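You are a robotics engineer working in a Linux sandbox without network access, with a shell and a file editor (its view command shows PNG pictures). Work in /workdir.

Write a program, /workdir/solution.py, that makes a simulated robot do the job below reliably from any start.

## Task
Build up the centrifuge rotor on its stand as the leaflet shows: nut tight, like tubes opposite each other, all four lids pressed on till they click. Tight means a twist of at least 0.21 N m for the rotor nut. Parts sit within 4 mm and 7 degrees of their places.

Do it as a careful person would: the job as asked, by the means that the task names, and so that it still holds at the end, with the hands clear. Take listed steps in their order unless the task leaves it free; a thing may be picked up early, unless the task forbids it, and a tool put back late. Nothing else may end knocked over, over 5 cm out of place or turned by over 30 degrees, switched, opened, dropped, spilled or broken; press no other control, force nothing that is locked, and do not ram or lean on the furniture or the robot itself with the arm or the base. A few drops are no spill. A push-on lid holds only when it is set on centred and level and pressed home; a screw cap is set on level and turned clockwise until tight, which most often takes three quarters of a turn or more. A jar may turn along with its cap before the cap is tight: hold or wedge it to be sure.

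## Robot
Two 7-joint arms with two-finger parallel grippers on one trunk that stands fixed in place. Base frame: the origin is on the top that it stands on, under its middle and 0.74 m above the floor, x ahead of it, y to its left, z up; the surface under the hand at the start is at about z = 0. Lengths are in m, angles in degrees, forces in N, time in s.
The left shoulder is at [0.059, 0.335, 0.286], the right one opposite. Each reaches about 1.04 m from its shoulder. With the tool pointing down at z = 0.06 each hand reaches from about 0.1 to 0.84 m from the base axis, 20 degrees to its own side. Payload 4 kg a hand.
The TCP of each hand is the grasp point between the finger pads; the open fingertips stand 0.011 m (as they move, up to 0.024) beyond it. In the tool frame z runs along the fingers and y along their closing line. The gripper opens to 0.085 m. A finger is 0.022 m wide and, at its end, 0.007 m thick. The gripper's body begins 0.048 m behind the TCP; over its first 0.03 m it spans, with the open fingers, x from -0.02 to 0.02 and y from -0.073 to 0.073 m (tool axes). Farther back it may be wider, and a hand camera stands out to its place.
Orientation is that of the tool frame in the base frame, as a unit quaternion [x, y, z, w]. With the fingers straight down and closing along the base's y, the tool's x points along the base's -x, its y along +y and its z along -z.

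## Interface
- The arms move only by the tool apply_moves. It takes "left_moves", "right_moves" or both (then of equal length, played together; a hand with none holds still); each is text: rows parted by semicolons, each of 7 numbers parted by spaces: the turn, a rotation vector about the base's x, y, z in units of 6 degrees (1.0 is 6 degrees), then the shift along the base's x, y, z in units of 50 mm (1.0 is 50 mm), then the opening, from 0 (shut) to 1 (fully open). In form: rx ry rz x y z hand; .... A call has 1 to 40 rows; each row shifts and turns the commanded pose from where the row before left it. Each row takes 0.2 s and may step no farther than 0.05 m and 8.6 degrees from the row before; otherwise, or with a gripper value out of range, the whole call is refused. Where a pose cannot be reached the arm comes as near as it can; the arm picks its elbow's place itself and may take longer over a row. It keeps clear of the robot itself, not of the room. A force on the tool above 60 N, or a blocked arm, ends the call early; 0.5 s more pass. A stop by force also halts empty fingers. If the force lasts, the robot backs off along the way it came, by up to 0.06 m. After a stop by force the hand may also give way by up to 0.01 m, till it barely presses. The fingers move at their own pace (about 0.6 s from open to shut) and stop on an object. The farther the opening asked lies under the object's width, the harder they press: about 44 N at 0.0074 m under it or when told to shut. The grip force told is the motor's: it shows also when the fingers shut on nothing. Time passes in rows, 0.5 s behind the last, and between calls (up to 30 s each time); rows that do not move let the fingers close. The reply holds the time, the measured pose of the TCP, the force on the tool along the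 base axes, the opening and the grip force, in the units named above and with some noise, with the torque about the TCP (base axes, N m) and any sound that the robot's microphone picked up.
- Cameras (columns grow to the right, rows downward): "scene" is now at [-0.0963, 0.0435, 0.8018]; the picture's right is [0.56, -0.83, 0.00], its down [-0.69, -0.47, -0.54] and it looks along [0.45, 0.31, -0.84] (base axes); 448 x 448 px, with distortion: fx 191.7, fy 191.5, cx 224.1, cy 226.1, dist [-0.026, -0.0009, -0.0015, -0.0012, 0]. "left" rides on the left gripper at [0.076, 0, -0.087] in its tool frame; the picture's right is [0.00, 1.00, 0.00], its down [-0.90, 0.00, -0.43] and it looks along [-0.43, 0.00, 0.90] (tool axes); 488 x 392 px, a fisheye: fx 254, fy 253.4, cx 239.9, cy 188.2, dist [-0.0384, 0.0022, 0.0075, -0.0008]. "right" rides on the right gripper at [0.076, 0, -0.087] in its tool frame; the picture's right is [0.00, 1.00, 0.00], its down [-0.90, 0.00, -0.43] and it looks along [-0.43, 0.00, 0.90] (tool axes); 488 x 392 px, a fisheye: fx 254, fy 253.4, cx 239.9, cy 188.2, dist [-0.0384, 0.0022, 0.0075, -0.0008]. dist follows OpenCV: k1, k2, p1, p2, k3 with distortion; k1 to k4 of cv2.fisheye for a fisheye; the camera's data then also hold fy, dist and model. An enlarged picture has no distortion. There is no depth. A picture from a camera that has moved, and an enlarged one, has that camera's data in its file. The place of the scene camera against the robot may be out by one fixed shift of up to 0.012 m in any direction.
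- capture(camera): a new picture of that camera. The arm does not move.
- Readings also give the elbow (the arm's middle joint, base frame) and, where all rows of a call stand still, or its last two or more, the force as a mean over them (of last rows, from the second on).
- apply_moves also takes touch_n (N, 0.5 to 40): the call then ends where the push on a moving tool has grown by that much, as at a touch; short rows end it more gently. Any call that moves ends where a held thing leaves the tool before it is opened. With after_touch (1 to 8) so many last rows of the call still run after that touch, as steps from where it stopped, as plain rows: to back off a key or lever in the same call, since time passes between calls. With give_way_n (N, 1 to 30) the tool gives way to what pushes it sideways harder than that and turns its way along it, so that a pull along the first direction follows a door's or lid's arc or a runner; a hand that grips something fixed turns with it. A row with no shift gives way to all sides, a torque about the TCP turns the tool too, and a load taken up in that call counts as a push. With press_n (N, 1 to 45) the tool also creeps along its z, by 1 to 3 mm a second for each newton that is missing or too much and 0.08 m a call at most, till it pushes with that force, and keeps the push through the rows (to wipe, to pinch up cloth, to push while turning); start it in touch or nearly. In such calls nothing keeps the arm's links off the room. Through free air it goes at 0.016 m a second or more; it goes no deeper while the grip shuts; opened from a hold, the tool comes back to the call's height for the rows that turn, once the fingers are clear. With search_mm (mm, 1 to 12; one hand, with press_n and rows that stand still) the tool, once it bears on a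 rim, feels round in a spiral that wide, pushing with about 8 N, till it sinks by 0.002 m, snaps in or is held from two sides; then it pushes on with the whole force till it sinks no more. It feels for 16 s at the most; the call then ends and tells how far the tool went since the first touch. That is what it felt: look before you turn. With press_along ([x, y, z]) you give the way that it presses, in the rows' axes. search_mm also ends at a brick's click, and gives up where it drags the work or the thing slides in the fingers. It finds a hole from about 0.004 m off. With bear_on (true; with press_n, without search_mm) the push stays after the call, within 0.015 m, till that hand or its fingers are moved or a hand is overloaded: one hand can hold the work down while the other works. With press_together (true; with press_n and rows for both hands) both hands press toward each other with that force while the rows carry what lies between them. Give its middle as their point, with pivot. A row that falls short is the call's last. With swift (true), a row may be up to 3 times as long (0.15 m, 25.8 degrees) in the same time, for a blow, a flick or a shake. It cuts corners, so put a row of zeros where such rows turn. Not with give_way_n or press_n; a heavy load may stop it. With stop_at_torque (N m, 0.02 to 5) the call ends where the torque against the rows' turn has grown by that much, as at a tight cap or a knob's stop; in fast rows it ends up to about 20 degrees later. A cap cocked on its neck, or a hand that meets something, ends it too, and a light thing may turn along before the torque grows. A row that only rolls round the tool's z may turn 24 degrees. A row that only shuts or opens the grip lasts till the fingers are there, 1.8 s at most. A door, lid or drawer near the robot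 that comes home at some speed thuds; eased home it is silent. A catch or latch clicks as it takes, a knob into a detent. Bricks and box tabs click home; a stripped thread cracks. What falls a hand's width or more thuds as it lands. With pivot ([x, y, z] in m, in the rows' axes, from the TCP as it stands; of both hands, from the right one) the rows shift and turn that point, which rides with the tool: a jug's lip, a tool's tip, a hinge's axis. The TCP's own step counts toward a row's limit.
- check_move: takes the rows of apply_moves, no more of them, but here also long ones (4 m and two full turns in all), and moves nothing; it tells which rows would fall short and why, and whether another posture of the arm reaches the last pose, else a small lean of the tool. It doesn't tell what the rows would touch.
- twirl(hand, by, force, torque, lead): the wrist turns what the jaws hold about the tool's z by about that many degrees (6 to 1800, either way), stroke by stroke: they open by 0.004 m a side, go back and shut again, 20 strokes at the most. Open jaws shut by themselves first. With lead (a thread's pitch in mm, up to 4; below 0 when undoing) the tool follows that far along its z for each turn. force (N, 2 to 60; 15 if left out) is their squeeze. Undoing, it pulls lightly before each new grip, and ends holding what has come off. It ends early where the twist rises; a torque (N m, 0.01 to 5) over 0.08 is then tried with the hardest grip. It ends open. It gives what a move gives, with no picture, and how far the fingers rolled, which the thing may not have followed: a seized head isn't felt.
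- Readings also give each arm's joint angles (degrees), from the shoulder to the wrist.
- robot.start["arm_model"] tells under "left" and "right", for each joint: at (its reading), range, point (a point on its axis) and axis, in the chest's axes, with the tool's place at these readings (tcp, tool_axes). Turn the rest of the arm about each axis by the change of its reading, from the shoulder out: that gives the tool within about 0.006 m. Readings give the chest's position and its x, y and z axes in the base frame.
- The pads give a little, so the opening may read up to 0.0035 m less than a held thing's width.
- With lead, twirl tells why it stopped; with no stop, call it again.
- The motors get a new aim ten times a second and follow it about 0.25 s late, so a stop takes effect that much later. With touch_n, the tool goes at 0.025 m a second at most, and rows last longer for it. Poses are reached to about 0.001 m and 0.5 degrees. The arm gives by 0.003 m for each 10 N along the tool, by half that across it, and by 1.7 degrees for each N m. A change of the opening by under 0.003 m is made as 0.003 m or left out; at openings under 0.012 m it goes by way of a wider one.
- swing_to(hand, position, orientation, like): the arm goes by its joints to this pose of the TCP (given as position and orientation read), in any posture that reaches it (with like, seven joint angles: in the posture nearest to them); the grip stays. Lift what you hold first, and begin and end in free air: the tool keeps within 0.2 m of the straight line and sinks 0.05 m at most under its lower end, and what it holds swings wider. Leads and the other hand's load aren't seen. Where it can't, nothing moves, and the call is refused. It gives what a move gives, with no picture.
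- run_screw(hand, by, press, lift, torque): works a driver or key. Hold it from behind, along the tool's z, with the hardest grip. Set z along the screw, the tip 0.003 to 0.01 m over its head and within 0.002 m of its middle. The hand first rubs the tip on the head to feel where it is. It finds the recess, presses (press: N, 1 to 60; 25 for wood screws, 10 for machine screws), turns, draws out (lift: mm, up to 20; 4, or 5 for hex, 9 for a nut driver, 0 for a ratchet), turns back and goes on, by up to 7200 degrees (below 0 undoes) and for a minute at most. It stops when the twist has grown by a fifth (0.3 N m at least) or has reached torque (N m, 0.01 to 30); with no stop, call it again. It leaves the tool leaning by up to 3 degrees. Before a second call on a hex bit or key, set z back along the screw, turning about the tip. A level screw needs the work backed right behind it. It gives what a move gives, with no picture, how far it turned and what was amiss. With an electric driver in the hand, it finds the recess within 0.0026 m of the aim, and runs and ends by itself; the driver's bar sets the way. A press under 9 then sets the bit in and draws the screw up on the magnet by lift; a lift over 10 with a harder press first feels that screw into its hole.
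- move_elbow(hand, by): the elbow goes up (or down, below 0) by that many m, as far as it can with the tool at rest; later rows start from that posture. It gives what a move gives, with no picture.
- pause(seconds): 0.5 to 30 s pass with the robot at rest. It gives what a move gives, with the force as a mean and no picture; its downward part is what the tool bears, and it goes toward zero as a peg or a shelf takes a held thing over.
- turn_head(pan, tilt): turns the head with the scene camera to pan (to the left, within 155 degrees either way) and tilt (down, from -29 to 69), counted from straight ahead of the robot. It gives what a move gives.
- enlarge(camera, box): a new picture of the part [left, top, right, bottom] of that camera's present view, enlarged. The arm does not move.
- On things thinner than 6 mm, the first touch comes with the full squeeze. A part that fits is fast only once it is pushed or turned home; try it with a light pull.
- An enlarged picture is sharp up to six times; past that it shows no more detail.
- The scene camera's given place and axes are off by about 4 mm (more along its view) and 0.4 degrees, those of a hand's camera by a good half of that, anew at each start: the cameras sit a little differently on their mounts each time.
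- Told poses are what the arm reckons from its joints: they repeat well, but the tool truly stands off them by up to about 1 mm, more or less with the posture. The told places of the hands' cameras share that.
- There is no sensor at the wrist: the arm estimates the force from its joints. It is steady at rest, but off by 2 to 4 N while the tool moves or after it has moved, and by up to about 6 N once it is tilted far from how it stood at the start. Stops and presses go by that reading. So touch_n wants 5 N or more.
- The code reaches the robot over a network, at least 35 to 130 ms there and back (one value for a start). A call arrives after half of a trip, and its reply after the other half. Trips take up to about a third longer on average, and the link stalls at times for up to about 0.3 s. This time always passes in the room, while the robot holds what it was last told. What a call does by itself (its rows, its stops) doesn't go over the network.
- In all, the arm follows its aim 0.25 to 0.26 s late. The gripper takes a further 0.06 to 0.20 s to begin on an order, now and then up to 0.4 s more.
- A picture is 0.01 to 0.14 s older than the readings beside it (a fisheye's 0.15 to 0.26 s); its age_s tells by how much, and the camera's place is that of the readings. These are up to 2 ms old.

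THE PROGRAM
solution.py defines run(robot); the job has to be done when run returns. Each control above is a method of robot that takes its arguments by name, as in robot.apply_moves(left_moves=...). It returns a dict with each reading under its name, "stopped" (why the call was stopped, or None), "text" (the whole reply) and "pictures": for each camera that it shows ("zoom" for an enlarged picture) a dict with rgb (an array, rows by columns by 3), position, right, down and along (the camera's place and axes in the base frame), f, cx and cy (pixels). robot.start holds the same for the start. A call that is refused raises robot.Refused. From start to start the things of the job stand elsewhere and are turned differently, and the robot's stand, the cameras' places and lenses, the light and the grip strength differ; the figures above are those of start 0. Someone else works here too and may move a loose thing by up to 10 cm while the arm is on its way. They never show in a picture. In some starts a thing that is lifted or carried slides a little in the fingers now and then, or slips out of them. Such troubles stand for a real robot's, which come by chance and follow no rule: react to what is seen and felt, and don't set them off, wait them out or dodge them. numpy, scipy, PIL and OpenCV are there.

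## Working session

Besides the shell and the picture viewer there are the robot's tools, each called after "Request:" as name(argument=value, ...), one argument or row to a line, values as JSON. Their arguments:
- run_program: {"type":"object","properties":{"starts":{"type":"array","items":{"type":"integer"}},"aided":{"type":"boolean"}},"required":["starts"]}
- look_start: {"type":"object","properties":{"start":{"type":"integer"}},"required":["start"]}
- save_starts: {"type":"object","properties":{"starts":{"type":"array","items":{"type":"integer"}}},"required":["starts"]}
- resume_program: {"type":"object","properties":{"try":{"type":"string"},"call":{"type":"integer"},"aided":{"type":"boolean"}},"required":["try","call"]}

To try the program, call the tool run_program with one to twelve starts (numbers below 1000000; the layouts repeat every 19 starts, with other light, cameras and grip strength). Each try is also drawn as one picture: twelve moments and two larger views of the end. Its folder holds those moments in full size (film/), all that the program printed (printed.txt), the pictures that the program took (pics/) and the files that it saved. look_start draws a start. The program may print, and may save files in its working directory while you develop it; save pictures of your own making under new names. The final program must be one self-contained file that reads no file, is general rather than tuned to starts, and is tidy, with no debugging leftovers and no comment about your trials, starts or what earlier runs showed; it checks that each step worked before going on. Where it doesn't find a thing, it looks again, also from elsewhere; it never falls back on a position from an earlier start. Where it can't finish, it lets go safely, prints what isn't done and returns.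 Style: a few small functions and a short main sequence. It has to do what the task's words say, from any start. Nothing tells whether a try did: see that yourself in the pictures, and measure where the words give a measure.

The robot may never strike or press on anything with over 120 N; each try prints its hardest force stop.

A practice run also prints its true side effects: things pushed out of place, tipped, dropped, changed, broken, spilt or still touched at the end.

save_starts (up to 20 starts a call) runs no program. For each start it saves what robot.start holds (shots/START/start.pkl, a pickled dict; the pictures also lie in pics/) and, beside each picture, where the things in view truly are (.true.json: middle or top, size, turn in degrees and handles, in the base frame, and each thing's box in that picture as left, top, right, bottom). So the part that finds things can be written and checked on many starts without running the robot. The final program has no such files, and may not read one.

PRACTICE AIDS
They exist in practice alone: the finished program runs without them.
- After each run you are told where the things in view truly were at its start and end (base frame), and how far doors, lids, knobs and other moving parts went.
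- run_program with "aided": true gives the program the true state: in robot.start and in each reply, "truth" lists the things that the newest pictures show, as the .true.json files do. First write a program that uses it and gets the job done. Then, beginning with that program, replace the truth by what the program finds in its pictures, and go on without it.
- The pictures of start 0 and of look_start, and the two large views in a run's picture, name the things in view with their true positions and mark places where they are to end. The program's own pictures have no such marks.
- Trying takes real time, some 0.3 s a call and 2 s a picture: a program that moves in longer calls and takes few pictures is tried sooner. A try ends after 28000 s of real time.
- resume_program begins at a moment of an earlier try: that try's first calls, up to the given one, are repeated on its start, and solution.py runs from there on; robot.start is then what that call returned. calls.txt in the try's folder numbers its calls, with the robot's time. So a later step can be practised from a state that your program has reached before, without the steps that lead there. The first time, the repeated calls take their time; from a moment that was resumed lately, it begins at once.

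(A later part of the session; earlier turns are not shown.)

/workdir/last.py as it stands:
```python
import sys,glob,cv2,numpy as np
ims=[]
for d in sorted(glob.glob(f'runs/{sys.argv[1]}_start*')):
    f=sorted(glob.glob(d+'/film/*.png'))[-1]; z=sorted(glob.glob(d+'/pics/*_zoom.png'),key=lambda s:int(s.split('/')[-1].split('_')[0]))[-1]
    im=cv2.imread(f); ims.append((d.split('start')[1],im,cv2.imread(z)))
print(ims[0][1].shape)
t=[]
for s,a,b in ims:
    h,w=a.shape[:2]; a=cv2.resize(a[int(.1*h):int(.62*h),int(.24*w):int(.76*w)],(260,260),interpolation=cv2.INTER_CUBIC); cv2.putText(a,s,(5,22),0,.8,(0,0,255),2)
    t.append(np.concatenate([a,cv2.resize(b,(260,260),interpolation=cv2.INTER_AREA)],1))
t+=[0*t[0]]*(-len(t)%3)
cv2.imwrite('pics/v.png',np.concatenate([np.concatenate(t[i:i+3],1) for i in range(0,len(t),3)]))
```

View /workdir/pics/v.png

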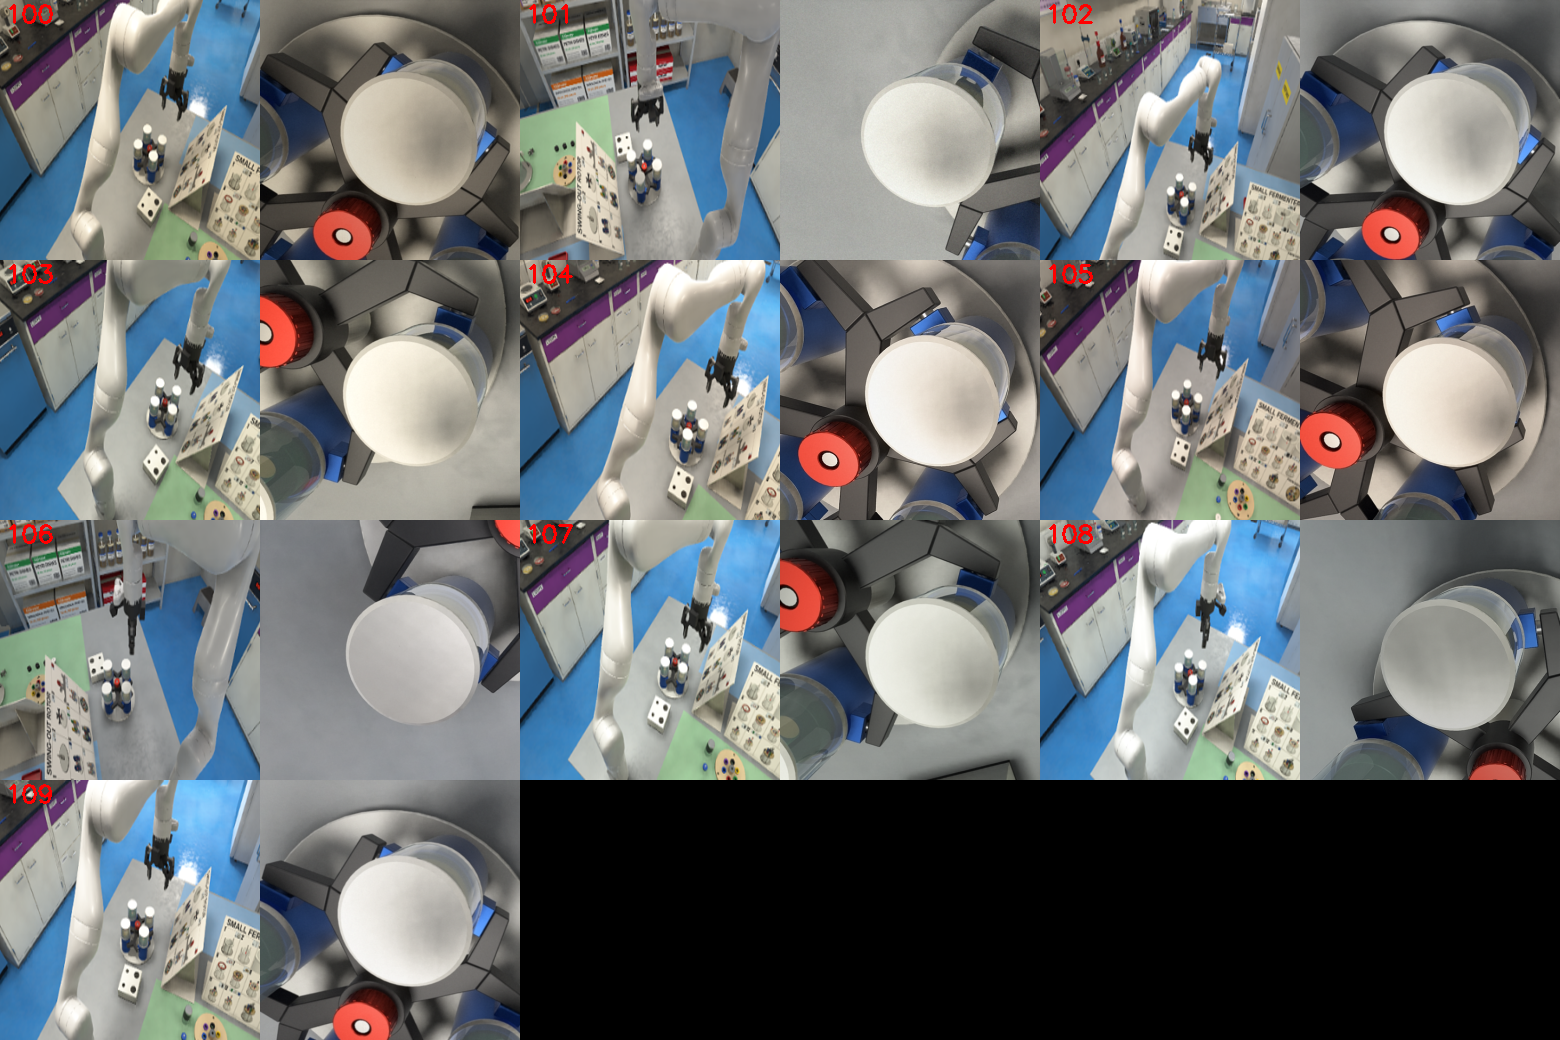

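Request:
run_program(
  starts=[110,111,112,113,114,115,116,117,118,1130,2047,3333],
)

```text
start 110: the program ran to its end; ended at 1281 s after 662 calls; force stops 0; side effects: none; picture: runs/038_start110/film.png
truly, at the start (base frame, m): rotor stand middle [0.59, 0.313, 0.056], turned 178.0 degrees; rotor yoke middle [0.834, 0.264, 0.017], turned -176.0 degrees; rotor bucket middle [0.34, 0.435, 0.04], turned -72.0 degrees; wide tube adapter middle [0.759, 0.422, 0.044], turned -114.0 degrees; wide harvest tube middle [0.364, 0.355, 0.058], turned -46.0 degrees; rotor bucket middle [0.461, 0.489, 0.04], turned 170.0 degrees; narrow tube adapter middle [0.593, 0.486, 0.044], turned 123.0 degrees; narrow harvest tube middle [0.407, 0.254, 0.063], turned 180.0 degrees; rotor bucket middle [0.238, 0.201, 0.04], turned -91.0 degrees; wide tube adapter middle [0.687, 0.563, 0.044], turned -145.0 degrees; wide harvest tube middle [0.278, 0.336, 0.058], turned -174.0 degrees; rotor bucket middle [0.171, 0.342, 0.04], turned 97.0 degrees; narrow tube adapter middle [0.682, 0.469, 0.044], turned 0.0 degrees; narrow harvest tube middle [0.343, 0.254, 0.063], turned 180.0 degrees; rotor nut middle [0.763, 0.503, 0.009], turned -99.0 degrees; bucket lid middle [0.479, 0.591, 0.03], turned -162.0 degrees
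truly, at the end (base frame, m): rotor stand middle [0.59, 0.313, 0.056], turned 178.0 degrees; rotor yoke middle [0.59, 0.312, 0.078], turned 120.0 degrees; rotor bucket middle [0.658, 0.352, 0.053], turned -150.0 degrees; wide tube adapter middle [0.522, 0.273, 0.061], turned -155.0 degrees; rotor bucket middle [0.63, 0.245, 0.053], turned 120.0 degrees; narrow tube adapter middle [0.631, 0.245, 0.061], turned 81.0 degrees; rotor bucket middle [0.552, 0.381, 0.053], turned 120.0 degrees; wide tube adapter middle [0.659, 0.352, 0.061], turned -167.0 degrees; wide harvest tube middle [0.521, 0.273, 0.079], turned 66.0 degrees; rotor bucket middle [0.522, 0.274, 0.053], turned -151.0 degrees; narrow tube adapter middle [0.553, 0.381, 0.061], turned -12.0 degrees; rotor nut middle [0.59, 0.313, 0.104], turned -149.0 degrees; bucket lid middle [0.63, 0.245, 0.116], turned 159.0 degrees; bucket lid middle [0.552, 0.381, 0.116], turned -179.0 degrees; bucket lid middle [0.522, 0.274, 0.116], turned 10.0 degrees; bucket lid middle [0.658, 0.352, 0.116], turned 55.0 degrees
Looking again: the stand is not where it was
Looking again: the lid is not between the fingers
The rotor is built up.

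start 111: the program ran to its end; ended at 1298 s after 655 calls; force stops 0; side effects: none; picture: runs/038_start111/film.png
truly, at the start (base frame, m): rotor stand middle [0.49, -0.128, 0.056], turned 0.0 degrees; rotor yoke middle [0.234, -0.059, 0.017], turned -7.0 degrees; rotor bucket middle [0.678, -0.339, 0.04], turned 93.0 degrees; wide tube adapter middle [0.338, -0.219, 0.044], turned 102.0 degrees; wide harvest tube middle [0.558, 0.027, 0.058], turned 93.0 degrees; rotor bucket middle [0.724, -0.263, 0.04], turned 88.0 degrees; narrow tube adapter middle [0.6, -0.373, 0.044], turned 163.0 degrees; narrow harvest tube middle [0.66, -0.045, 0.063], turned -7.0 degrees; rotor bucket middle [0.539, -0.3, 0.04], turned -85.0 degrees; wide tube adapter middle [0.23, -0.325, 0.044], turned 6.0 degrees; wide harvest tube middle [0.821, -0.136, 0.058], turned 44.0 degrees; rotor bucket middle [0.714, -0.165, 0.04], turned -26.0 degrees; narrow tube adapter middle [0.084, -0.234, 0.044], turned 162.0 degrees; narrow harvest tube middle [0.724, -0.053, 0.063], turned -7.0 degrees; rotor nut middle [0.47, -0.382, 0.009], turned 149.0 degrees; bucket lid middle [0.774, -0.348, 0.03], turned 174.0 degrees
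truly, at the end (base frame, m): rotor stand middle [0.49, -0.128, 0.056], turned 0.0 degrees; rotor yoke middle [0.49, -0.128, 0.078], turned -120.0 degrees; rotor bucket middle [0.559, -0.167, 0.053], turned 150.0 degrees; wide tube adapter middle [0.53, -0.06, 0.061], turned 111.0 degrees; wide harvest tube middle [0.53, -0.059, 0.079], turned 78.0 degrees; rotor bucket middle [0.423, -0.089, 0.053], turned -30.0 degrees; narrow tube adapter middle [0.559, -0.166, 0.061], turned -177.0 degrees; narrow harvest tube middle [0.558, -0.166, 0.079], turned -17.0 degrees; rotor bucket middle [0.452, -0.195, 0.053], turned 60.0 degrees; wide tube adapter middle [0.453, -0.196, 0.061], turned -73.0 degrees; wide harvest tube middle [0.453, -0.196, 0.079], turned -5.0 degrees; rotor bucket middle [0.53, -0.061, 0.053], turned -120.0 degrees; narrow tube adapter middle [0.424, -0.089, 0.061], turned 62.0 degrees; narrow harvest tube middle [0.423, -0.089, 0.079], turned -3.0 degrees; rotor nut middle [0.49, -0.128, 0.104], turned 123.0 degrees; bucket lid middle [0.559, -0.167, 0.116], turned -166.0 degrees
Looking again: the nut is not between the fingers
The rotor is built up.

start 112: the program ran to its end; ended at 1318 s after 661 calls; force stops 0; side effects: none; picture: runs/038_start112/film.png
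truly, at the start (base frame, m): rotor stand middle [0.547, 0.249, 0.056], turned -173.0 degrees; rotor yoke middle [0.777, 0.217, 0.017], turned -179.0 degrees; rotor bucket middle [0.229, 0.506, 0.04], turned 79.0 degrees; wide tube adapter middle [0.781, 0.386, 0.044], turned -89.0 degrees; wide harvest tube middle [0.441, 0.41, 0.058], turned 11.0 degrees; rotor bucket middle [0.333, 0.478, 0.04], turned -172.0 degrees; narrow tube adapter middle [0.78, 0.498, 0.044], turned -48.0 degrees; narrow harvest tube middle [0.37, 0.248, 0.063], turned -172.0 degrees; rotor bucket middle [0.171, 0.299, 0.04], turned -102.0 degrees; wide tube adapter middle [0.891, 0.46, 0.044], turned -130.0 degrees; wide harvest tube middle [0.324, 0.35, 0.058], turned -55.0 degrees; rotor bucket middle [0.518, 0.431, 0.04], turned 92.0 degrees; narrow tube adapter middle [0.645, 0.433, 0.044], turned 46.0 degrees; narrow harvest tube middle [0.306, 0.239, 0.063], turned -172.0 degrees; rotor nut middle [0.704, 0.359, 0.009], turned 0.0 degrees; bucket lid middle [0.23, 0.421, 0.03], turned 18.0 degrees
truly, at the end (base frame, m): rotor stand middle [0.547, 0.249, 0.056], turned -173.0 degrees; rotor yoke middle [0.547, 0.248, 0.078], turned -170.0 degrees; rotor bucket middle [0.534, 0.325, 0.053], turned -80.0 degrees; wide tube adapter middle [0.535, 0.325, 0.061], turned -109.0 degrees; wide harvest tube middle [0.536, 0.325, 0.079], turned 0.0 degrees; rotor bucket middle [0.471, 0.234, 0.053], turned 10.0 degrees; narrow tube adapter middle [0.471, 0.233, 0.061], turned -35.0 degrees; rotor bucket middle [0.562, 0.172, 0.053], turned 100.0 degrees; wide tube adapter middle [0.563, 0.172, 0.061], turned -170.0 degrees; wide harvest tube middle [0.564, 0.173, 0.079], turned -74.0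 degrees; rotor bucket middle [0.625, 0.261, 0.053], turned 10.0 degrees; narrow tube adapter middle [0.625, 0.26, 0.061], turned 24.0 degrees; narrow harvest tube middle [0.471, 0.233, 0.079], turned -172.0 degrees; rotor nut middle [0.547, 0.249, 0.104], turned -6.0 degrees; bucket lid middle [0.534, 0.326, 0.117], turned -82.0 degrees; bucket lid middle [0.471, 0.234, 0.116], turned 72.0 degrees
Looking again: the wide adapter has slipped out
The rotor is built up.

start 113: the program ran to its end; ended at 1337 s after 663 calls; force stops 0; side effects: none; picture: runs/038_start113/film.png
truly, at the start (base frame, m): rotor stand middle [0.593, 0.275, 0.056], turned -177.0 degrees; rotor yoke middle [0.872, 0.277, 0.017], turned 159.0 degrees; rotor bucket middle [0.519, 0.463, 0.04], turned -70.0 degrees; wide tube adapter middle [0.999, 0.454, 0.044], turned 56.0 degrees; wide harvest tube middle [0.283, 0.176, 0.058], turned -133.0 degrees; rotor bucket middle [0.37, 0.479, 0.04], turned -83.0 degrees; narrow tube adapter middle [0.659, 0.436, 0.044], turned -62.0 degrees; narrow harvest tube middle [0.431, 0.263, 0.063], turned -179.0 degrees; rotor bucket middle [0.203, 0.302, 0.04], turned -96.0 degrees; wide tube adapter middle [0.747, 0.488, 0.044], turned 35.0 degrees; wide harvest tube middle [0.175, 0.396, 0.058], turned 45.0 degrees; rotor bucket middle [0.298, 0.359, 0.04], turned 147.0 degrees; narrow tube adapter middle [0.566, 0.558, 0.044], turned 92.0 degrees; narrow harvest tube middle [0.367, 0.261, 0.063], turned -179.0 degrees; rotor nut middle [0.401, 0.367, 0.009], turned 90.0 degrees; bucket lid middle [0.456, 0.558, 0.03], turned -6.0 degrees
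truly, at the end (base frame, m): rotor stand middle [0.593, 0.275, 0.056], turned -177.0 degrees; rotor yoke middle [0.593, 0.275, 0.078], turned 100.0 degrees; rotor bucket middle [0.67, 0.289, 0.053], turned -170.0 degrees; wide tube adapter middle [0.608, 0.198, 0.061], turned 97.0 degrees; rotor bucket middle [0.581, 0.352, 0.053], turned 100.0 degrees; narrow tube adapter middle [0.516, 0.263, 0.061], turned -84.0 degrees; rotor bucket middle [0.607, 0.198, 0.053], turned 100.0 degrees; wide harvest tube middle [0.608, 0.198, 0.079], turned -66.0 degrees; rotor bucket middle [0.516, 0.262, 0.053], turned -170.0 degrees; narrow tube adapter middle [0.671, 0.289, 0.061], turned 70.0 degrees; narrow harvest tube middle [0.516, 0.263, 0.079], turned -179.0 degrees; rotor nut middle [0.593, 0.275, 0.104], turned 25.0 degrees; bucket lid middle [0.67, 0.289, 0.116], turned -36.0 degrees; bucket lid middle [0.516, 0.262, 0.116], turned 55.0 degrees; bucket lid middle [0.581, 0.352, 0.116], turned -117.0 degrees; bucket lid middle [0.607, 0.198, 0.116], turned 52.0 degrees
Looking again: the stand is not where it was
Looking again: the bucket is not between the fingers
The rotor is built up.

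start 114: the program ran to its end; ended at 1217 s after 611 calls; force stops 0; side effects: none; picture: runs/038_start114/film.png
truly, at the start (base frame, m): rotor stand middle [0.587, 0.311, 0.056], turned -178.0 degrees; rotor yoke middle [0.838, 0.263, 0.017], turned -175.0 degrees; rotor bucket middle [0.416, 0.378, 0.04], turned 17.0 degrees; wide tube adapter middle [0.562, 0.469, 0.044], turned -102.0 degrees; wide harvest tube middle [0.429, 0.217, 0.063], turned 180.0 degrees; rotor bucket middle [0.476, 0.496, 0.04], turned 157.0 degrees; narrow tube adapter middle [0.99, 0.448, 0.044], turned 66.0 degrees; narrow harvest tube middle [0.429, 0.273, 0.063], turned 180.0 degrees; rotor bucket middle [0.226, 0.517, 0.04], turned 97.0 degrees; wide tube adapter middle [0.748, 0.439, 0.044], turned -115.0 degrees; wide harvest tube middle [0.266, 0.324, 0.058], turned -169.0 degrees; rotor bucket middle [0.272, 0.175, 0.04], turned -150.0 degrees; narrow tube adapter middle [0.713, 0.568, 0.044], turned -13.0 degrees; narrow harvest tube middle [0.365, 0.273, 0.063], turned 180.0 degrees; rotor nut middle [0.337, 0.562, 0.009], turned -123.0 degrees; bucket lid middle [0.581, 0.548, 0.03], turned 4.0 degrees
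truly, at the end (base frame, m): rotor stand middle [0.587, 0.311, 0.056], turned -178.0 degrees; rotor yoke middle [0.586, 0.31, 0.078], turned -152.0 degrees; rotor bucket middle [0.551, 0.379, 0.053], turned -61.0 degrees; rotor bucket middle [0.656, 0.346, 0.053], turned 28.0 degrees; narrow tube adapter middle [0.518, 0.272, 0.061], turned 125.0 degrees; rotor bucket middle [0.625, 0.242, 0.053], turned -62.0 degrees; wide tube adapter middle [0.624, 0.242, 0.061], turned -135.0 degrees; rotor bucket middle [0.518, 0.272, 0.053], turned -152.0 degrees; narrow tube adapter middle [0.657, 0.347, 0.061], turned -27.0 degrees; narrow harvest tube middle [0.519, 0.271, 0.079], turned -178.0 degrees; rotor nut middle [0.587, 0.311, 0.104], turned -114.0 degrees; bucket lid middle [0.656, 0.347, 0.116], turned -17.0 degrees; bucket lid middle [0.518, 0.272, 0.116], turned 90.0 degrees; bucket lid middle [0.551, 0.379, 0.116], turned -101.0 degrees; bucket lid middle [0.625, 0.242, 0.115], turned -98.0 degrees; rotor leaflet middle [0.731, 0.027, 0.133], turned 173.0 degrees
The rotor is built up.

start 115: the program ran to its end; ended at 1558 s after 736 calls; force stops 0; side effects: none; picture: runs/038_start115/film.png
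truly, at the start (base frame, m): rotor stand middle [0.541, 0.267, 0.056], turned 180.0 degrees; rotor yoke middle [0.782, 0.224, 0.017], turned -177.0 degrees; rotor bucket middle [0.371, 0.425, 0.04], turned -101.0 degrees; wide tube adapter middle [0.668, 0.524, 0.044], turned -85.0 degrees; wide harvest tube middle [0.242, 0.299, 0.058], turned 29.0 degrees; rotor bucket middle [0.365, 0.312, 0.04], turned -14.0 degrees; narrow tube adapter middle [0.851, 0.507, 0.044], turned 174.0 degrees; narrow harvest tube middle [0.386, 0.228, 0.063], turned 178.0 degrees; rotor bucket middle [0.581, 0.51, 0.04], turned -82.0 degrees; wide tube adapter middle [0.774, 0.468, 0.044], turned 33.0 degrees; wide harvest tube middle [0.184, 0.274, 0.058], turned -79.0 degrees; rotor bucket middle [0.141, 0.196, 0.04], turned 84.0 degrees; narrow tube adapter middle [0.725, 0.384, 0.044], turned -57.0 degrees; narrow harvest tube middle [0.322, 0.23, 0.063], turned 178.0 degrees; rotor nut middle [0.5, 0.441, 0.009], turned 166.0 degrees; bucket lid middle [0.16, 0.447, 0.03], turned 11.0 degrees
truly, at the end (base frame, m): rotor stand middle [0.541, 0.267, 0.056], turned 180.0 degrees; rotor yoke middle [0.541, 0.268, 0.078], turned -170.0 degrees; rotor bucket middle [0.464, 0.254, 0.053], turned -170.0 degrees; wide tube adapter middle [0.528, 0.345, 0.061], turned 173.0 degrees; rotor bucket middle [0.528, 0.345, 0.053], turned 100.0 degrees; narrow tube adapter middle [0.464, 0.254, 0.061], turned -144.0 degrees; rotor bucket middle [0.618, 0.281, 0.053], turned -170.0 degrees; wide tube adapter middle [0.557, 0.19, 0.061], turned -12.0 degrees; wide harvest tube middle [0.556, 0.19, 0.079], turned 17.0 degrees; rotor bucket middle [0.556, 0.191, 0.053], turned 100.0 degrees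; narrow tube adapter middle [0.618, 0.28, 0.061], turned -56.0 degrees; narrow harvest tube middle [0.464, 0.254, 0.079], turned -172.0 degrees; rotor nut middle [0.541, 0.267, 0.104], turned 100.0 degrees; bucket lid middle [0.528, 0.345, 0.116], turned -109.0 degrees; bucket lid middle [0.464, 0.254, 0.116], turned 24.0 degrees; bucket lid middle [0.556, 0.191, 0.115], turned 32.0 degrees
Looking again: the nut is not between the fingers
Looking again: the nut is not between the fingers
Looking again: the wide adapter has slipped out
The rotor is built up.

start 116: the program ran to its end; ended at 1239 s after 617 calls; force stops 0; side effects: none; picture: runs/038_start116/film.png
truly, at the start (base frame, m): rotor stand middle [0.6, 0.32, 0.056], turned 180.0 degrees; rotor yoke middle [0.867, 0.284, 0.017], turned -179.0 degrees; rotor bucket middle [0.424, 0.554, 0.04], turned -22.0 degrees; wide tube adapter middle [0.766, 0.436, 0.044], turned -87.0 degrees; wide harvest tube middle [0.728, 0.168, 0.058], turned 90.0 degrees; rotor bucket middle [0.519, 0.558, 0.04], turned -173.0 degrees; narrow tube adapter middle [0.612, 0.518, 0.044], turned 78.0 degrees; narrow harvest tube middle [0.38, 0.313, 0.063], turned -164.0 degrees; rotor bucket middle [0.37, 0.437, 0.04], turned 7.0 degrees; wide tube adapter middle [0.838, 0.569, 0.044], turned -149.0 degrees; wide harvest tube middle [0.178, 0.25, 0.058], turned 85.0 degrees; rotor bucket middle [0.192, 0.336, 0.04], turned -14.0 degrees; narrow tube adapter middle [0.744, 0.509, 0.044], turned -140.0 degrees; narrow harvest tube middle [0.319, 0.296, 0.063], turned -164.0 degrees; rotor nut middle [0.678, 0.577, 0.009], turned 78.0 degrees; bucket lid middle [0.23, 0.541, 0.03], turned 177.0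 degrees
truly, at the end (base frame, m): rotor stand middle [0.6, 0.32, 0.056], turned 180.0 degrees; rotor yoke middle [0.6, 0.32, 0.078], turned 139.0 degrees; rotor bucket middle [0.541, 0.371, 0.053], turned 139.0 degrees; rotor bucket middle [0.659, 0.269, 0.053], turned 139.0 degrees; narrow tube adapter middle [0.659, 0.269, 0.061], turned 45.0 degrees; rotor bucket middle [0.652, 0.379, 0.053], turned 49.0 degrees; wide tube adapter middle [0.548, 0.262, 0.061], turned -119.0 degrees; wide harvest tube middle [0.548, 0.262, 0.079], turned -166.0 degrees; rotor bucket middle [0.549, 0.262, 0.053], turned 49.0 degrees; narrow tube adapter middle [0.54, 0.37, 0.061], turned -143.0 degrees; rotor nut middle [0.6, 0.32, 0.104], turned 49.0 degrees; bucket lid middle [0.659, 0.269, 0.116], turned 45.0 degrees; bucket lid middle [0.541, 0.371, 0.116], turned 21.0 degrees; bucket lid middle [0.549, 0.262, 0.115], turned -1.0 degrees; bucket lid middle [0.652, 0.379, 0.116], turned -80.0 degrees; tube holder middle [0.357, 0.277, 0.023], turned -164.0 degrees
Looking again: swing_to was refused: it found no way there; nothing moved
The rotor is built up.

start 117: the program ran to its end; ended at 1272 s after 645 calls; force stops 0; side effects: none; picture: runs/038_start117/film.png
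truly, at the start (base frame, m): rotor stand middle [0.602, 0.292, 0.056], turned -174.0 degrees; rotor yoke middle [0.84, 0.262, 0.017], turned 176.0 degrees; rotor bucket middle [0.509, 0.51, 0.04], turned 4.0 degrees; wide tube adapter middle [0.63, 0.507, 0.044], turned -173.0 degrees; wide harvest tube middle [0.441, 0.342, 0.058], turned -68.0 degrees; rotor bucket middle [0.319, 0.457, 0.04], turned 99.0 degrees; narrow tube adapter middle [0.699, 0.458, 0.044], turned -150.0 degrees; narrow harvest tube middle [0.437, 0.265, 0.063], turned 175.0 degrees; rotor bucket middle [0.162, 0.325, 0.04], turned -179.0 degrees; wide tube adapter middle [0.964, 0.404, 0.044], turned -179.0 degrees; wide harvest tube middle [0.239, 0.33, 0.058], turned 3.0 degrees; rotor bucket middle [0.236, 0.403, 0.04], turned 0.0 degrees; narrow tube adapter middle [0.728, 0.551, 0.044], turned -8.0 degrees; narrow harvest tube middle [0.373, 0.27, 0.063], turned 175.0 degrees; rotor nut middle [0.445, 0.466, 0.009], turned 173.0 degrees; bucket lid middle [0.398, 0.546, 0.03], turned 3.0 degrees
truly, at the end (base frame, m): rotor stand middle [0.602, 0.292, 0.056], turned -174.0 degrees; rotor yoke middle [0.602, 0.292, 0.078], turned 150.0 degrees; rotor bucket middle [0.642, 0.359, 0.053], turned -120.0 degrees; wide tube adapter middle [0.535, 0.331, 0.061], turned 169.0 degrees; rotor bucket middle [0.565, 0.225, 0.053], turned -120.0 degrees; narrow tube adapter middle [0.642, 0.359, 0.061], turned -150.0 degrees; narrow harvest tube middle [0.642, 0.359, 0.079], turned -168.0 degrees; rotor bucket middle [0.67, 0.254, 0.053], turned -30.0 degrees; wide tube adapter middle [0.67, 0.255, 0.061], turned -109.0 degrees; rotor bucket middle [0.535, 0.331, 0.053], turned 150.0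 degrees; narrow tube adapter middle [0.565, 0.225, 0.061], turned -30.0 degrees; narrow harvest tube middle [0.565, 0.226, 0.079], turned 175.0 degrees; rotor nut middle [0.602, 0.292, 0.104], turned 106.0 degrees; bucket lid middle [0.642, 0.359, 0.116], turned -33.0 degrees; bucket lid middle [0.535, 0.331, 0.116], turned -114.0 degrees; bucket lid middle [0.565, 0.225, 0.116], turned 18.0 degrees
Looking again: the hand fell short (None)
The rotor is built up.

start 118: the program ran to its end; ended at 1333 s after 657 calls; force stops 0; side effects: none; picture: runs/038_start118/film.png
truly, at the start (base frame, m): rotor stand middle [0.59, 0.298, 0.056], turned -89.0 degrees; rotor yoke middle [0.829, 0.259, 0.017], turned 99.0 degrees; rotor bucket middle [0.49, 0.499, 0.04], turned 49.0 degrees; wide tube adapter middle [0.819, 0.564, 0.044], turned -26.0 degrees; wide harvest tube middle [0.422, 0.416, 0.058], turned -22.0 degrees; rotor bucket middle [0.358, 0.536, 0.04], turned 42.0 degrees; narrow tube adapter middle [0.61, 0.463, 0.044], turned -20.0 degrees; narrow harvest tube middle [0.421, 0.287, 0.063], turned 180.0 degrees; rotor bucket middle [0.169, 0.205, 0.04], turned 24.0 degrees; wide tube adapter middle [0.9, 0.503, 0.044], turned 180.0 degrees; wide harvest tube middle [0.272, 0.276, 0.058], turned -18.0 degrees; rotor bucket middle [0.298, 0.383, 0.04], turned 51.0 degrees; narrow tube adapter middle [0.742, 0.49, 0.044], turned -123.0 degrees; narrow harvest tube middle [0.357, 0.288, 0.063], turned 180.0 degrees; rotor nut middle [0.884, 0.444, 0.009], turned -109.0 degrees; bucket lid middle [0.199, 0.538, 0.03], turned -72.0 degrees
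truly, at the end (base frame, m): rotor stand middle [0.59, 0.298, 0.056], turned -89.0 degrees; rotor yoke middle [0.589, 0.298, 0.078], turned 90.0 degrees; rotor bucket middle [0.511, 0.298, 0.053], turned 0.0 degrees; wide tube adapter middle [0.591, 0.221, 0.061], turned -25.0 degrees; wide harvest tube middle [0.591, 0.221, 0.079], turned -52.0 degrees; rotor bucket middle [0.668, 0.299, 0.053], turned 0.0 degrees; narrow tube adapter middle [0.511, 0.299, 0.061], turned -52.0 degrees; narrow harvest tube middle [0.51, 0.299, 0.079], turned -180.0 degrees; rotor bucket middle [0.59, 0.376, 0.053], turned -90.0 degrees; wide tube adapter middle [0.589, 0.377, 0.061], turned -118.0 degrees; rotor bucket middle [0.591, 0.22, 0.053], turned -90.0 degrees; narrow tube adapter middle [0.667, 0.3, 0.061], turned -132.0 degrees; rotor nut middle [0.59, 0.298, 0.104], turned -99.0 degrees; bucket lid middle [0.667, 0.299, 0.116], turned -12.0 degrees; bucket lid middle [0.591, 0.22, 0.116], turned -78.0 degrees; bucket lid middle [0.59, 0.376, 0.115], turned -52.0 degrees
Looking again: the yoke has slipped out
The rotor is built up.

start 1130: the program ran to its end; ended at 1361 s after 660 calls; force stops 0; side effects: none; picture: runs/038_start1130/film.png
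truly, at the start (base frame, m): rotor stand middle [0.607, 0.303, 0.056], turned 178.0 degrees; rotor yoke middle [0.837, 0.289, 0.017], turned -180.0 degrees; rotor bucket middle [0.32, 0.565, 0.04], turned -150.0 degrees; wide tube adapter middle [0.558, 0.49, 0.044], turned -71.0 degrees; wide harvest tube middle [0.262, 0.21, 0.058], turned 135.0 degrees; rotor bucket middle [0.429, 0.446, 0.04], turned 51.0 degrees; narrow tube adapter middle [0.968, 0.482, 0.044], turned -49.0 degrees; narrow harvest tube middle [0.431, 0.252, 0.063], turned -171.0 degrees; rotor bucket middle [0.166, 0.351, 0.04], turned 65.0 degrees; wide tube adapter middle [0.613, 0.564, 0.044], turned 134.0 degrees; wide harvest tube middle [0.177, 0.452, 0.058], turned 50.0 degrees; rotor bucket middle [0.425, 0.35, 0.04], turned 87.0 degrees; narrow tube adapter middle [0.737, 0.507, 0.044], turned 73.0 degrees; narrow harvest tube middle [0.368, 0.242, 0.063], turned -171.0 degrees; rotor nut middle [0.42, 0.554, 0.009], turned 47.0 degrees; bucket lid middle [0.282, 0.454, 0.03], turned 170.0 degrees
truly, at the end (base frame, m): rotor stand middle [0.607, 0.303, 0.056], turned 178.0 degrees; rotor yoke middle [0.606, 0.303, 0.078], turned -160.0 degrees; rotor bucket middle [0.68, 0.329, 0.053], turned -160.0 degrees; wide tube adapter middle [0.582, 0.376, 0.061], turned -102.0 degrees; rotor bucket middle [0.534, 0.276, 0.053], turned -160.0 degrees; narrow tube adapter middle [0.534, 0.275, 0.061], turned 22.0 degrees; rotor bucket middle [0.634, 0.229, 0.053], turned -70.0 degrees; wide tube adapter middle [0.635, 0.229, 0.061], turned 93.0 degrees; wide harvest tube middle [0.635, 0.228, 0.079], turned 120.0 degrees; rotor bucket middle [0.582, 0.376, 0.053], turned -70.0 degrees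; narrow tube adapter middle [0.681, 0.329, 0.061], turned 62.0 degrees; narrow harvest tube middle [0.534, 0.274, 0.079], turned -161.0 degrees; rotor nut middle [0.607, 0.303, 0.104], turned 7.0 degrees; bucket lid middle [0.681, 0.329, 0.116], turned -109.0 degrees; bucket lid middle [0.534, 0.276, 0.116], turned 71.0 degrees; bucket lid middle [0.582, 0.376, 0.116], turned -29.0 degrees
Looking again: the bucket is not between the fingers
The rotor is built up.

start 2047: the program ran to its end; ended at 1597 s after 759 calls; force stops 0; side effects: none; picture: runs/038_start2047/film.png
truly, at the start (base frame, m): rotor stand middle [0.6, 0.324, 0.056], turned 179.0 degrees; rotor yoke middle [0.866, 0.288, 0.017], turned -71.0 degrees; rotor bucket middle [0.502, 0.48, 0.04], turned -90.0 degrees; wide tube adapter middle [0.597, 0.478, 0.044], turned -13.0 degrees; wide harvest tube middle [0.447, 0.412, 0.058], turned -117.0 degrees; rotor bucket middle [0.403, 0.518, 0.04], turned -123.0 degrees; narrow tube adapter middle [0.899, 0.459, 0.044], turned -171.0 degrees; narrow harvest tube middle [0.421, 0.305, 0.063], turned -173.0 degrees; rotor bucket middle [0.285, 0.514, 0.04], turned 91.0 degrees; wide tube adapter middle [0.614, 0.57, 0.044], turned -41.0 degrees; wide harvest tube middle [0.307, 0.169, 0.058], turned -174.0 degrees; rotor bucket middle [0.316, 0.402, 0.04], turned -94.0 degrees; narrow tube adapter middle [0.673, 0.481, 0.044], turned 86.0 degrees; narrow harvest tube middle [0.357, 0.297, 0.063], turned -173.0 degrees; rotor nut middle [0.392, 0.368, 0.009], turned -172.0 degrees; bucket lid middle [0.193, 0.427, 0.03], turned 143.0 degrees
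truly, at the end (base frame, m): rotor stand middle [0.6, 0.324, 0.056], turned 179.0 degrees; rotor yoke middle [0.6, 0.324, 0.078], turned -40.0 degrees; rotor bucket middle [0.661, 0.274, 0.053], turned -40.0 degrees; wide tube adapter middle [0.541, 0.374, 0.061], turned -23.0 degrees; rotor bucket middle [0.551, 0.263, 0.053], turned 51.0 degrees; narrow tube adapter middle [0.552, 0.263, 0.061], turned -137.0 degrees; rotor bucket middle [0.651, 0.384, 0.053], turned -130.0 degrees; wide tube adapter middle [0.661, 0.274, 0.061], turned -69.0 degrees; rotor bucket middle [0.54, 0.374, 0.053], turned 140.0 degrees; narrow tube adapter middle [0.652, 0.384, 0.061], turned 76.0 degrees; narrow harvest tube middle [0.553, 0.263, 0.079], turned -173.0 degrees; rotor nut middle [0.6, 0.324, 0.104], turned -155.0 degrees; bucket lid middle [0.54, 0.374, 0.116], turned -116.0 degrees; bucket lid middle [0.551, 0.263, 0.116], turned 56.0 degrees; bucket lid middle [0.661, 0.274, 0.116], turned -119.0 degrees; bucket lid middle [0.651, 0.384, 0.116], turned -40.0 degrees
Looking again: the hand fell short (stopped in row 2 (left hand): the force on the tool changed by as much as was asked; the commanded pose now lies on the row's line, as far along as the tool got)
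Looking again: the bucket is not between the fingers
Looking again: the bucket has slipped out
The rotor is built up.

start 3333: the program ran to its end; ended at 1310 s after 656 calls; force stops 0; side effects: none; picture: runs/038_start3333/film.png
truly, at the start (base frame, m): rotor stand middle [0.601, 0.307, 0.056], turned 173.0 degrees; rotor yoke middle [0.858, 0.369, 0.017], turned -169.0 degrees; rotor bucket middle [0.495, 0.58, 0.04], turned -13.0 degrees; wide tube adapter middle [0.608, 0.56, 0.044], turned 137.0 degrees; wide harvest tube middle [0.163, 0.335, 0.058], turned 7.0 degrees; rotor bucket middle [0.418, 0.455, 0.04], turned -83.0 degrees; narrow tube adapter middle [0.597, 0.49, 0.044], turned -85.0 degrees; narrow harvest tube middle [0.404, 0.237, 0.063], turned 171.0 degrees; rotor bucket middle [0.407, 0.55, 0.04], turned 93.0 degrees; wide tube adapter middle [0.807, 0.522, 0.044], turned 157.0 degrees; wide harvest tube middle [0.293, 0.516, 0.058], turned -26.0 degrees; rotor bucket middle [0.167, 0.457, 0.04], turned -63.0 degrees; narrow tube adapter middle [0.685, 0.604, 0.044], turned -46.0 degrees; narrow harvest tube middle [0.341, 0.247, 0.063], turned 171.0 degrees; rotor nut middle [0.445, 0.309, 0.009], turned 95.0 degrees; bucket lid middle [0.3, 0.438, 0.03], turned 68.0 degrees
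truly, at the end (base frame, m): rotor stand middle [0.601, 0.307, 0.056], turned 173.0 degrees; rotor yoke middle [0.601, 0.306, 0.078], turned -130.0 degrees; rotor bucket middle [0.651, 0.367, 0.053], turned -130.0 degrees; wide tube adapter middle [0.541, 0.356, 0.061], turned 119.0 degrees; rotor bucket middle [0.541, 0.356, 0.053], turned 140.0 degrees; narrow tube adapter middle [0.652, 0.367, 0.061], turned -102.0 degrees; rotor bucket middle [0.551, 0.247, 0.053], turned -130.0 degrees; wide tube adapter middle [0.66, 0.256, 0.061], turned 137.0 degrees; rotor bucket middle [0.661, 0.257, 0.053], turned 140.0 degrees; narrow tube adapter middle [0.551, 0.247, 0.061], turned -75.0 degrees; narrow harvest tube middle [0.551, 0.246, 0.079], turned -178.0 degrees; rotor nut middle [0.601, 0.307, 0.104], turned 60.0 degrees; bucket lid middle [0.551, 0.247, 0.116], turned -42.0 degrees; bucket lid middle [0.541, 0.356, 0.116], turned 176.0 degrees; bucket lid middle [0.651, 0.367, 0.116], turned -103.0 degrees; bucket lid middle [0.661, 0.257, 0.117], turned -87.0 degrees
Looking again: the yoke is not between the fingers
The rotor is built up.
```

```bash
cd /workdir && python - <<'EOF'
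import glob,cv2,numpy as np
rows=[]
for s in (114,116):
    fs=sorted(glob.glob(f'runs/038_start{s}/film/*.png'))
    t=[]
    for f in [fs[i] for i in (0,2,4,6,8,11)]:
        a=cv2.imread(f); a=cv2.resize(a[90:290,220:420],(260,260),interpolation=cv2.INTER_CUBIC); cv2.putText(a,f.split('/')[-1][3:-4],(5,22),0,.7,(0,0,255),2); t.append(a)
    rows.append(np.concatenate(t,1))
cv2.imwrite('pics/v.png',np.concatenate(rows))
EOF
sed -n '44,64p' runs/038_start110/calls.txt | awk '{printf "%s:%s ",$1,$4}'; ls runs/038_start110/pics | sed -n '1,70p' | grep png | tr '\n' ' '
```

```text
44:enlarge 45:swing_to 46:apply_moves 47:capture 48:enlarge 49:apply_moves 50:apply_moves 51:enlarge 52:apply_moves 53:apply_moves 54:apply_moves 55:enlarge 56:capture 57:apply_moves 58:apply_moves 59:enlarge 60:enlarge 61:apply_moves 62:apply_moves 63:enlarge 64:apply_moves 000_left.png 000_right.png 000_scene.png 007_left.png 011_left.png 014_left.png 018_left.png 021_left.png 025_left.png 028_left.png 032_left.png 036_zoom.png 039_zoom.png 043_zoom.png 047_zoom.png 050_zoom.png 054_zoom.png 058_left.png 059_zoom.png 063_zoom.png 068_zoom.png 069_left.png 072_zoom.png 073_zoom.png 077_zoom.png 086_zoom.png 088_zoom.png 093_left.png 094_zoom.png 098_zoom.png 103_zoom.png 104_zoom.png 107_zoom.png 116_zoom.png 118_zoom.png 
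```

View /workdir/pics/v.png

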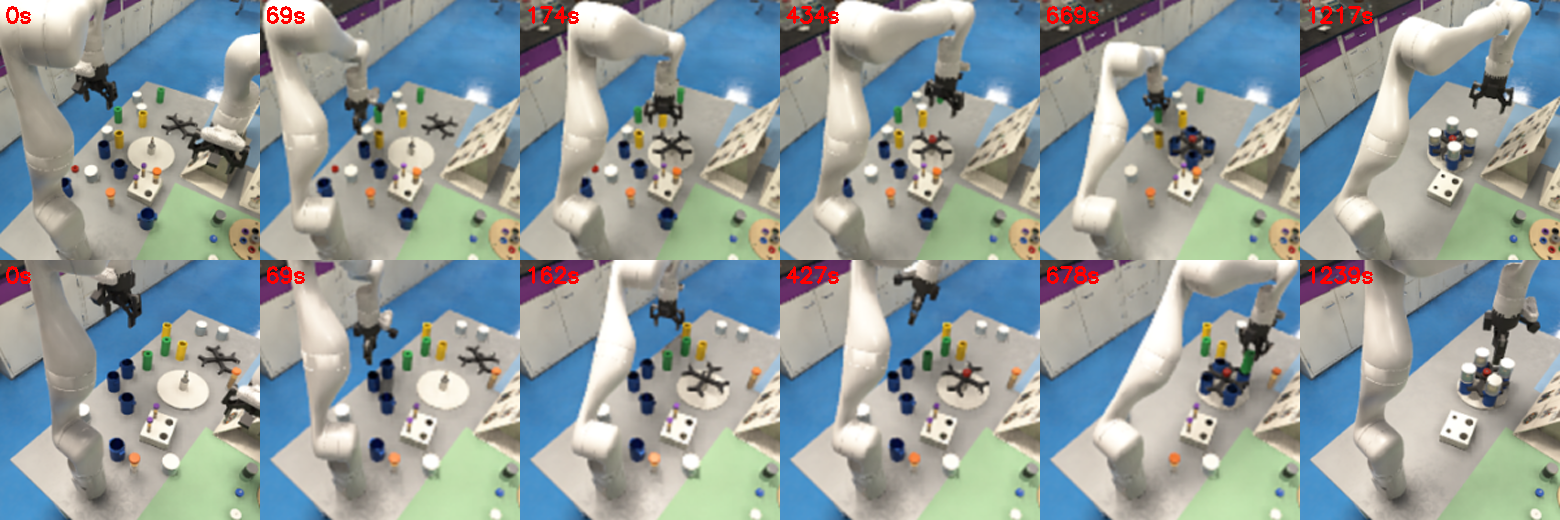

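```bash
cd /workdir && python - <<'EOF'
import glob,cv2,numpy as np
t=[]
for s in (110,113):
    fs=sorted(glob.glob(f'runs/038_start{s}/pics/*.png'),key=lambda f:int(f.split('/')[-1].split('_')[0]))
    i=[k for k,f in enumerate(fs) if 'zoom' not in f][12]
    for f in (fs[i-1],fs[i+1]):
        a=cv2.resize(cv2.imread(f),(380,380),interpolation=cv2.INTER_AREA); cv2.putText(a,f'{s} '+f.split('/')[-1],(5,22),0,.7,(0,0,255),2); t.append(a)
cv2.imwrite('pics/v2.png',np.concatenate(t,1))
EOF
python last.py 038
```

```text
(400, 640, 3)
```

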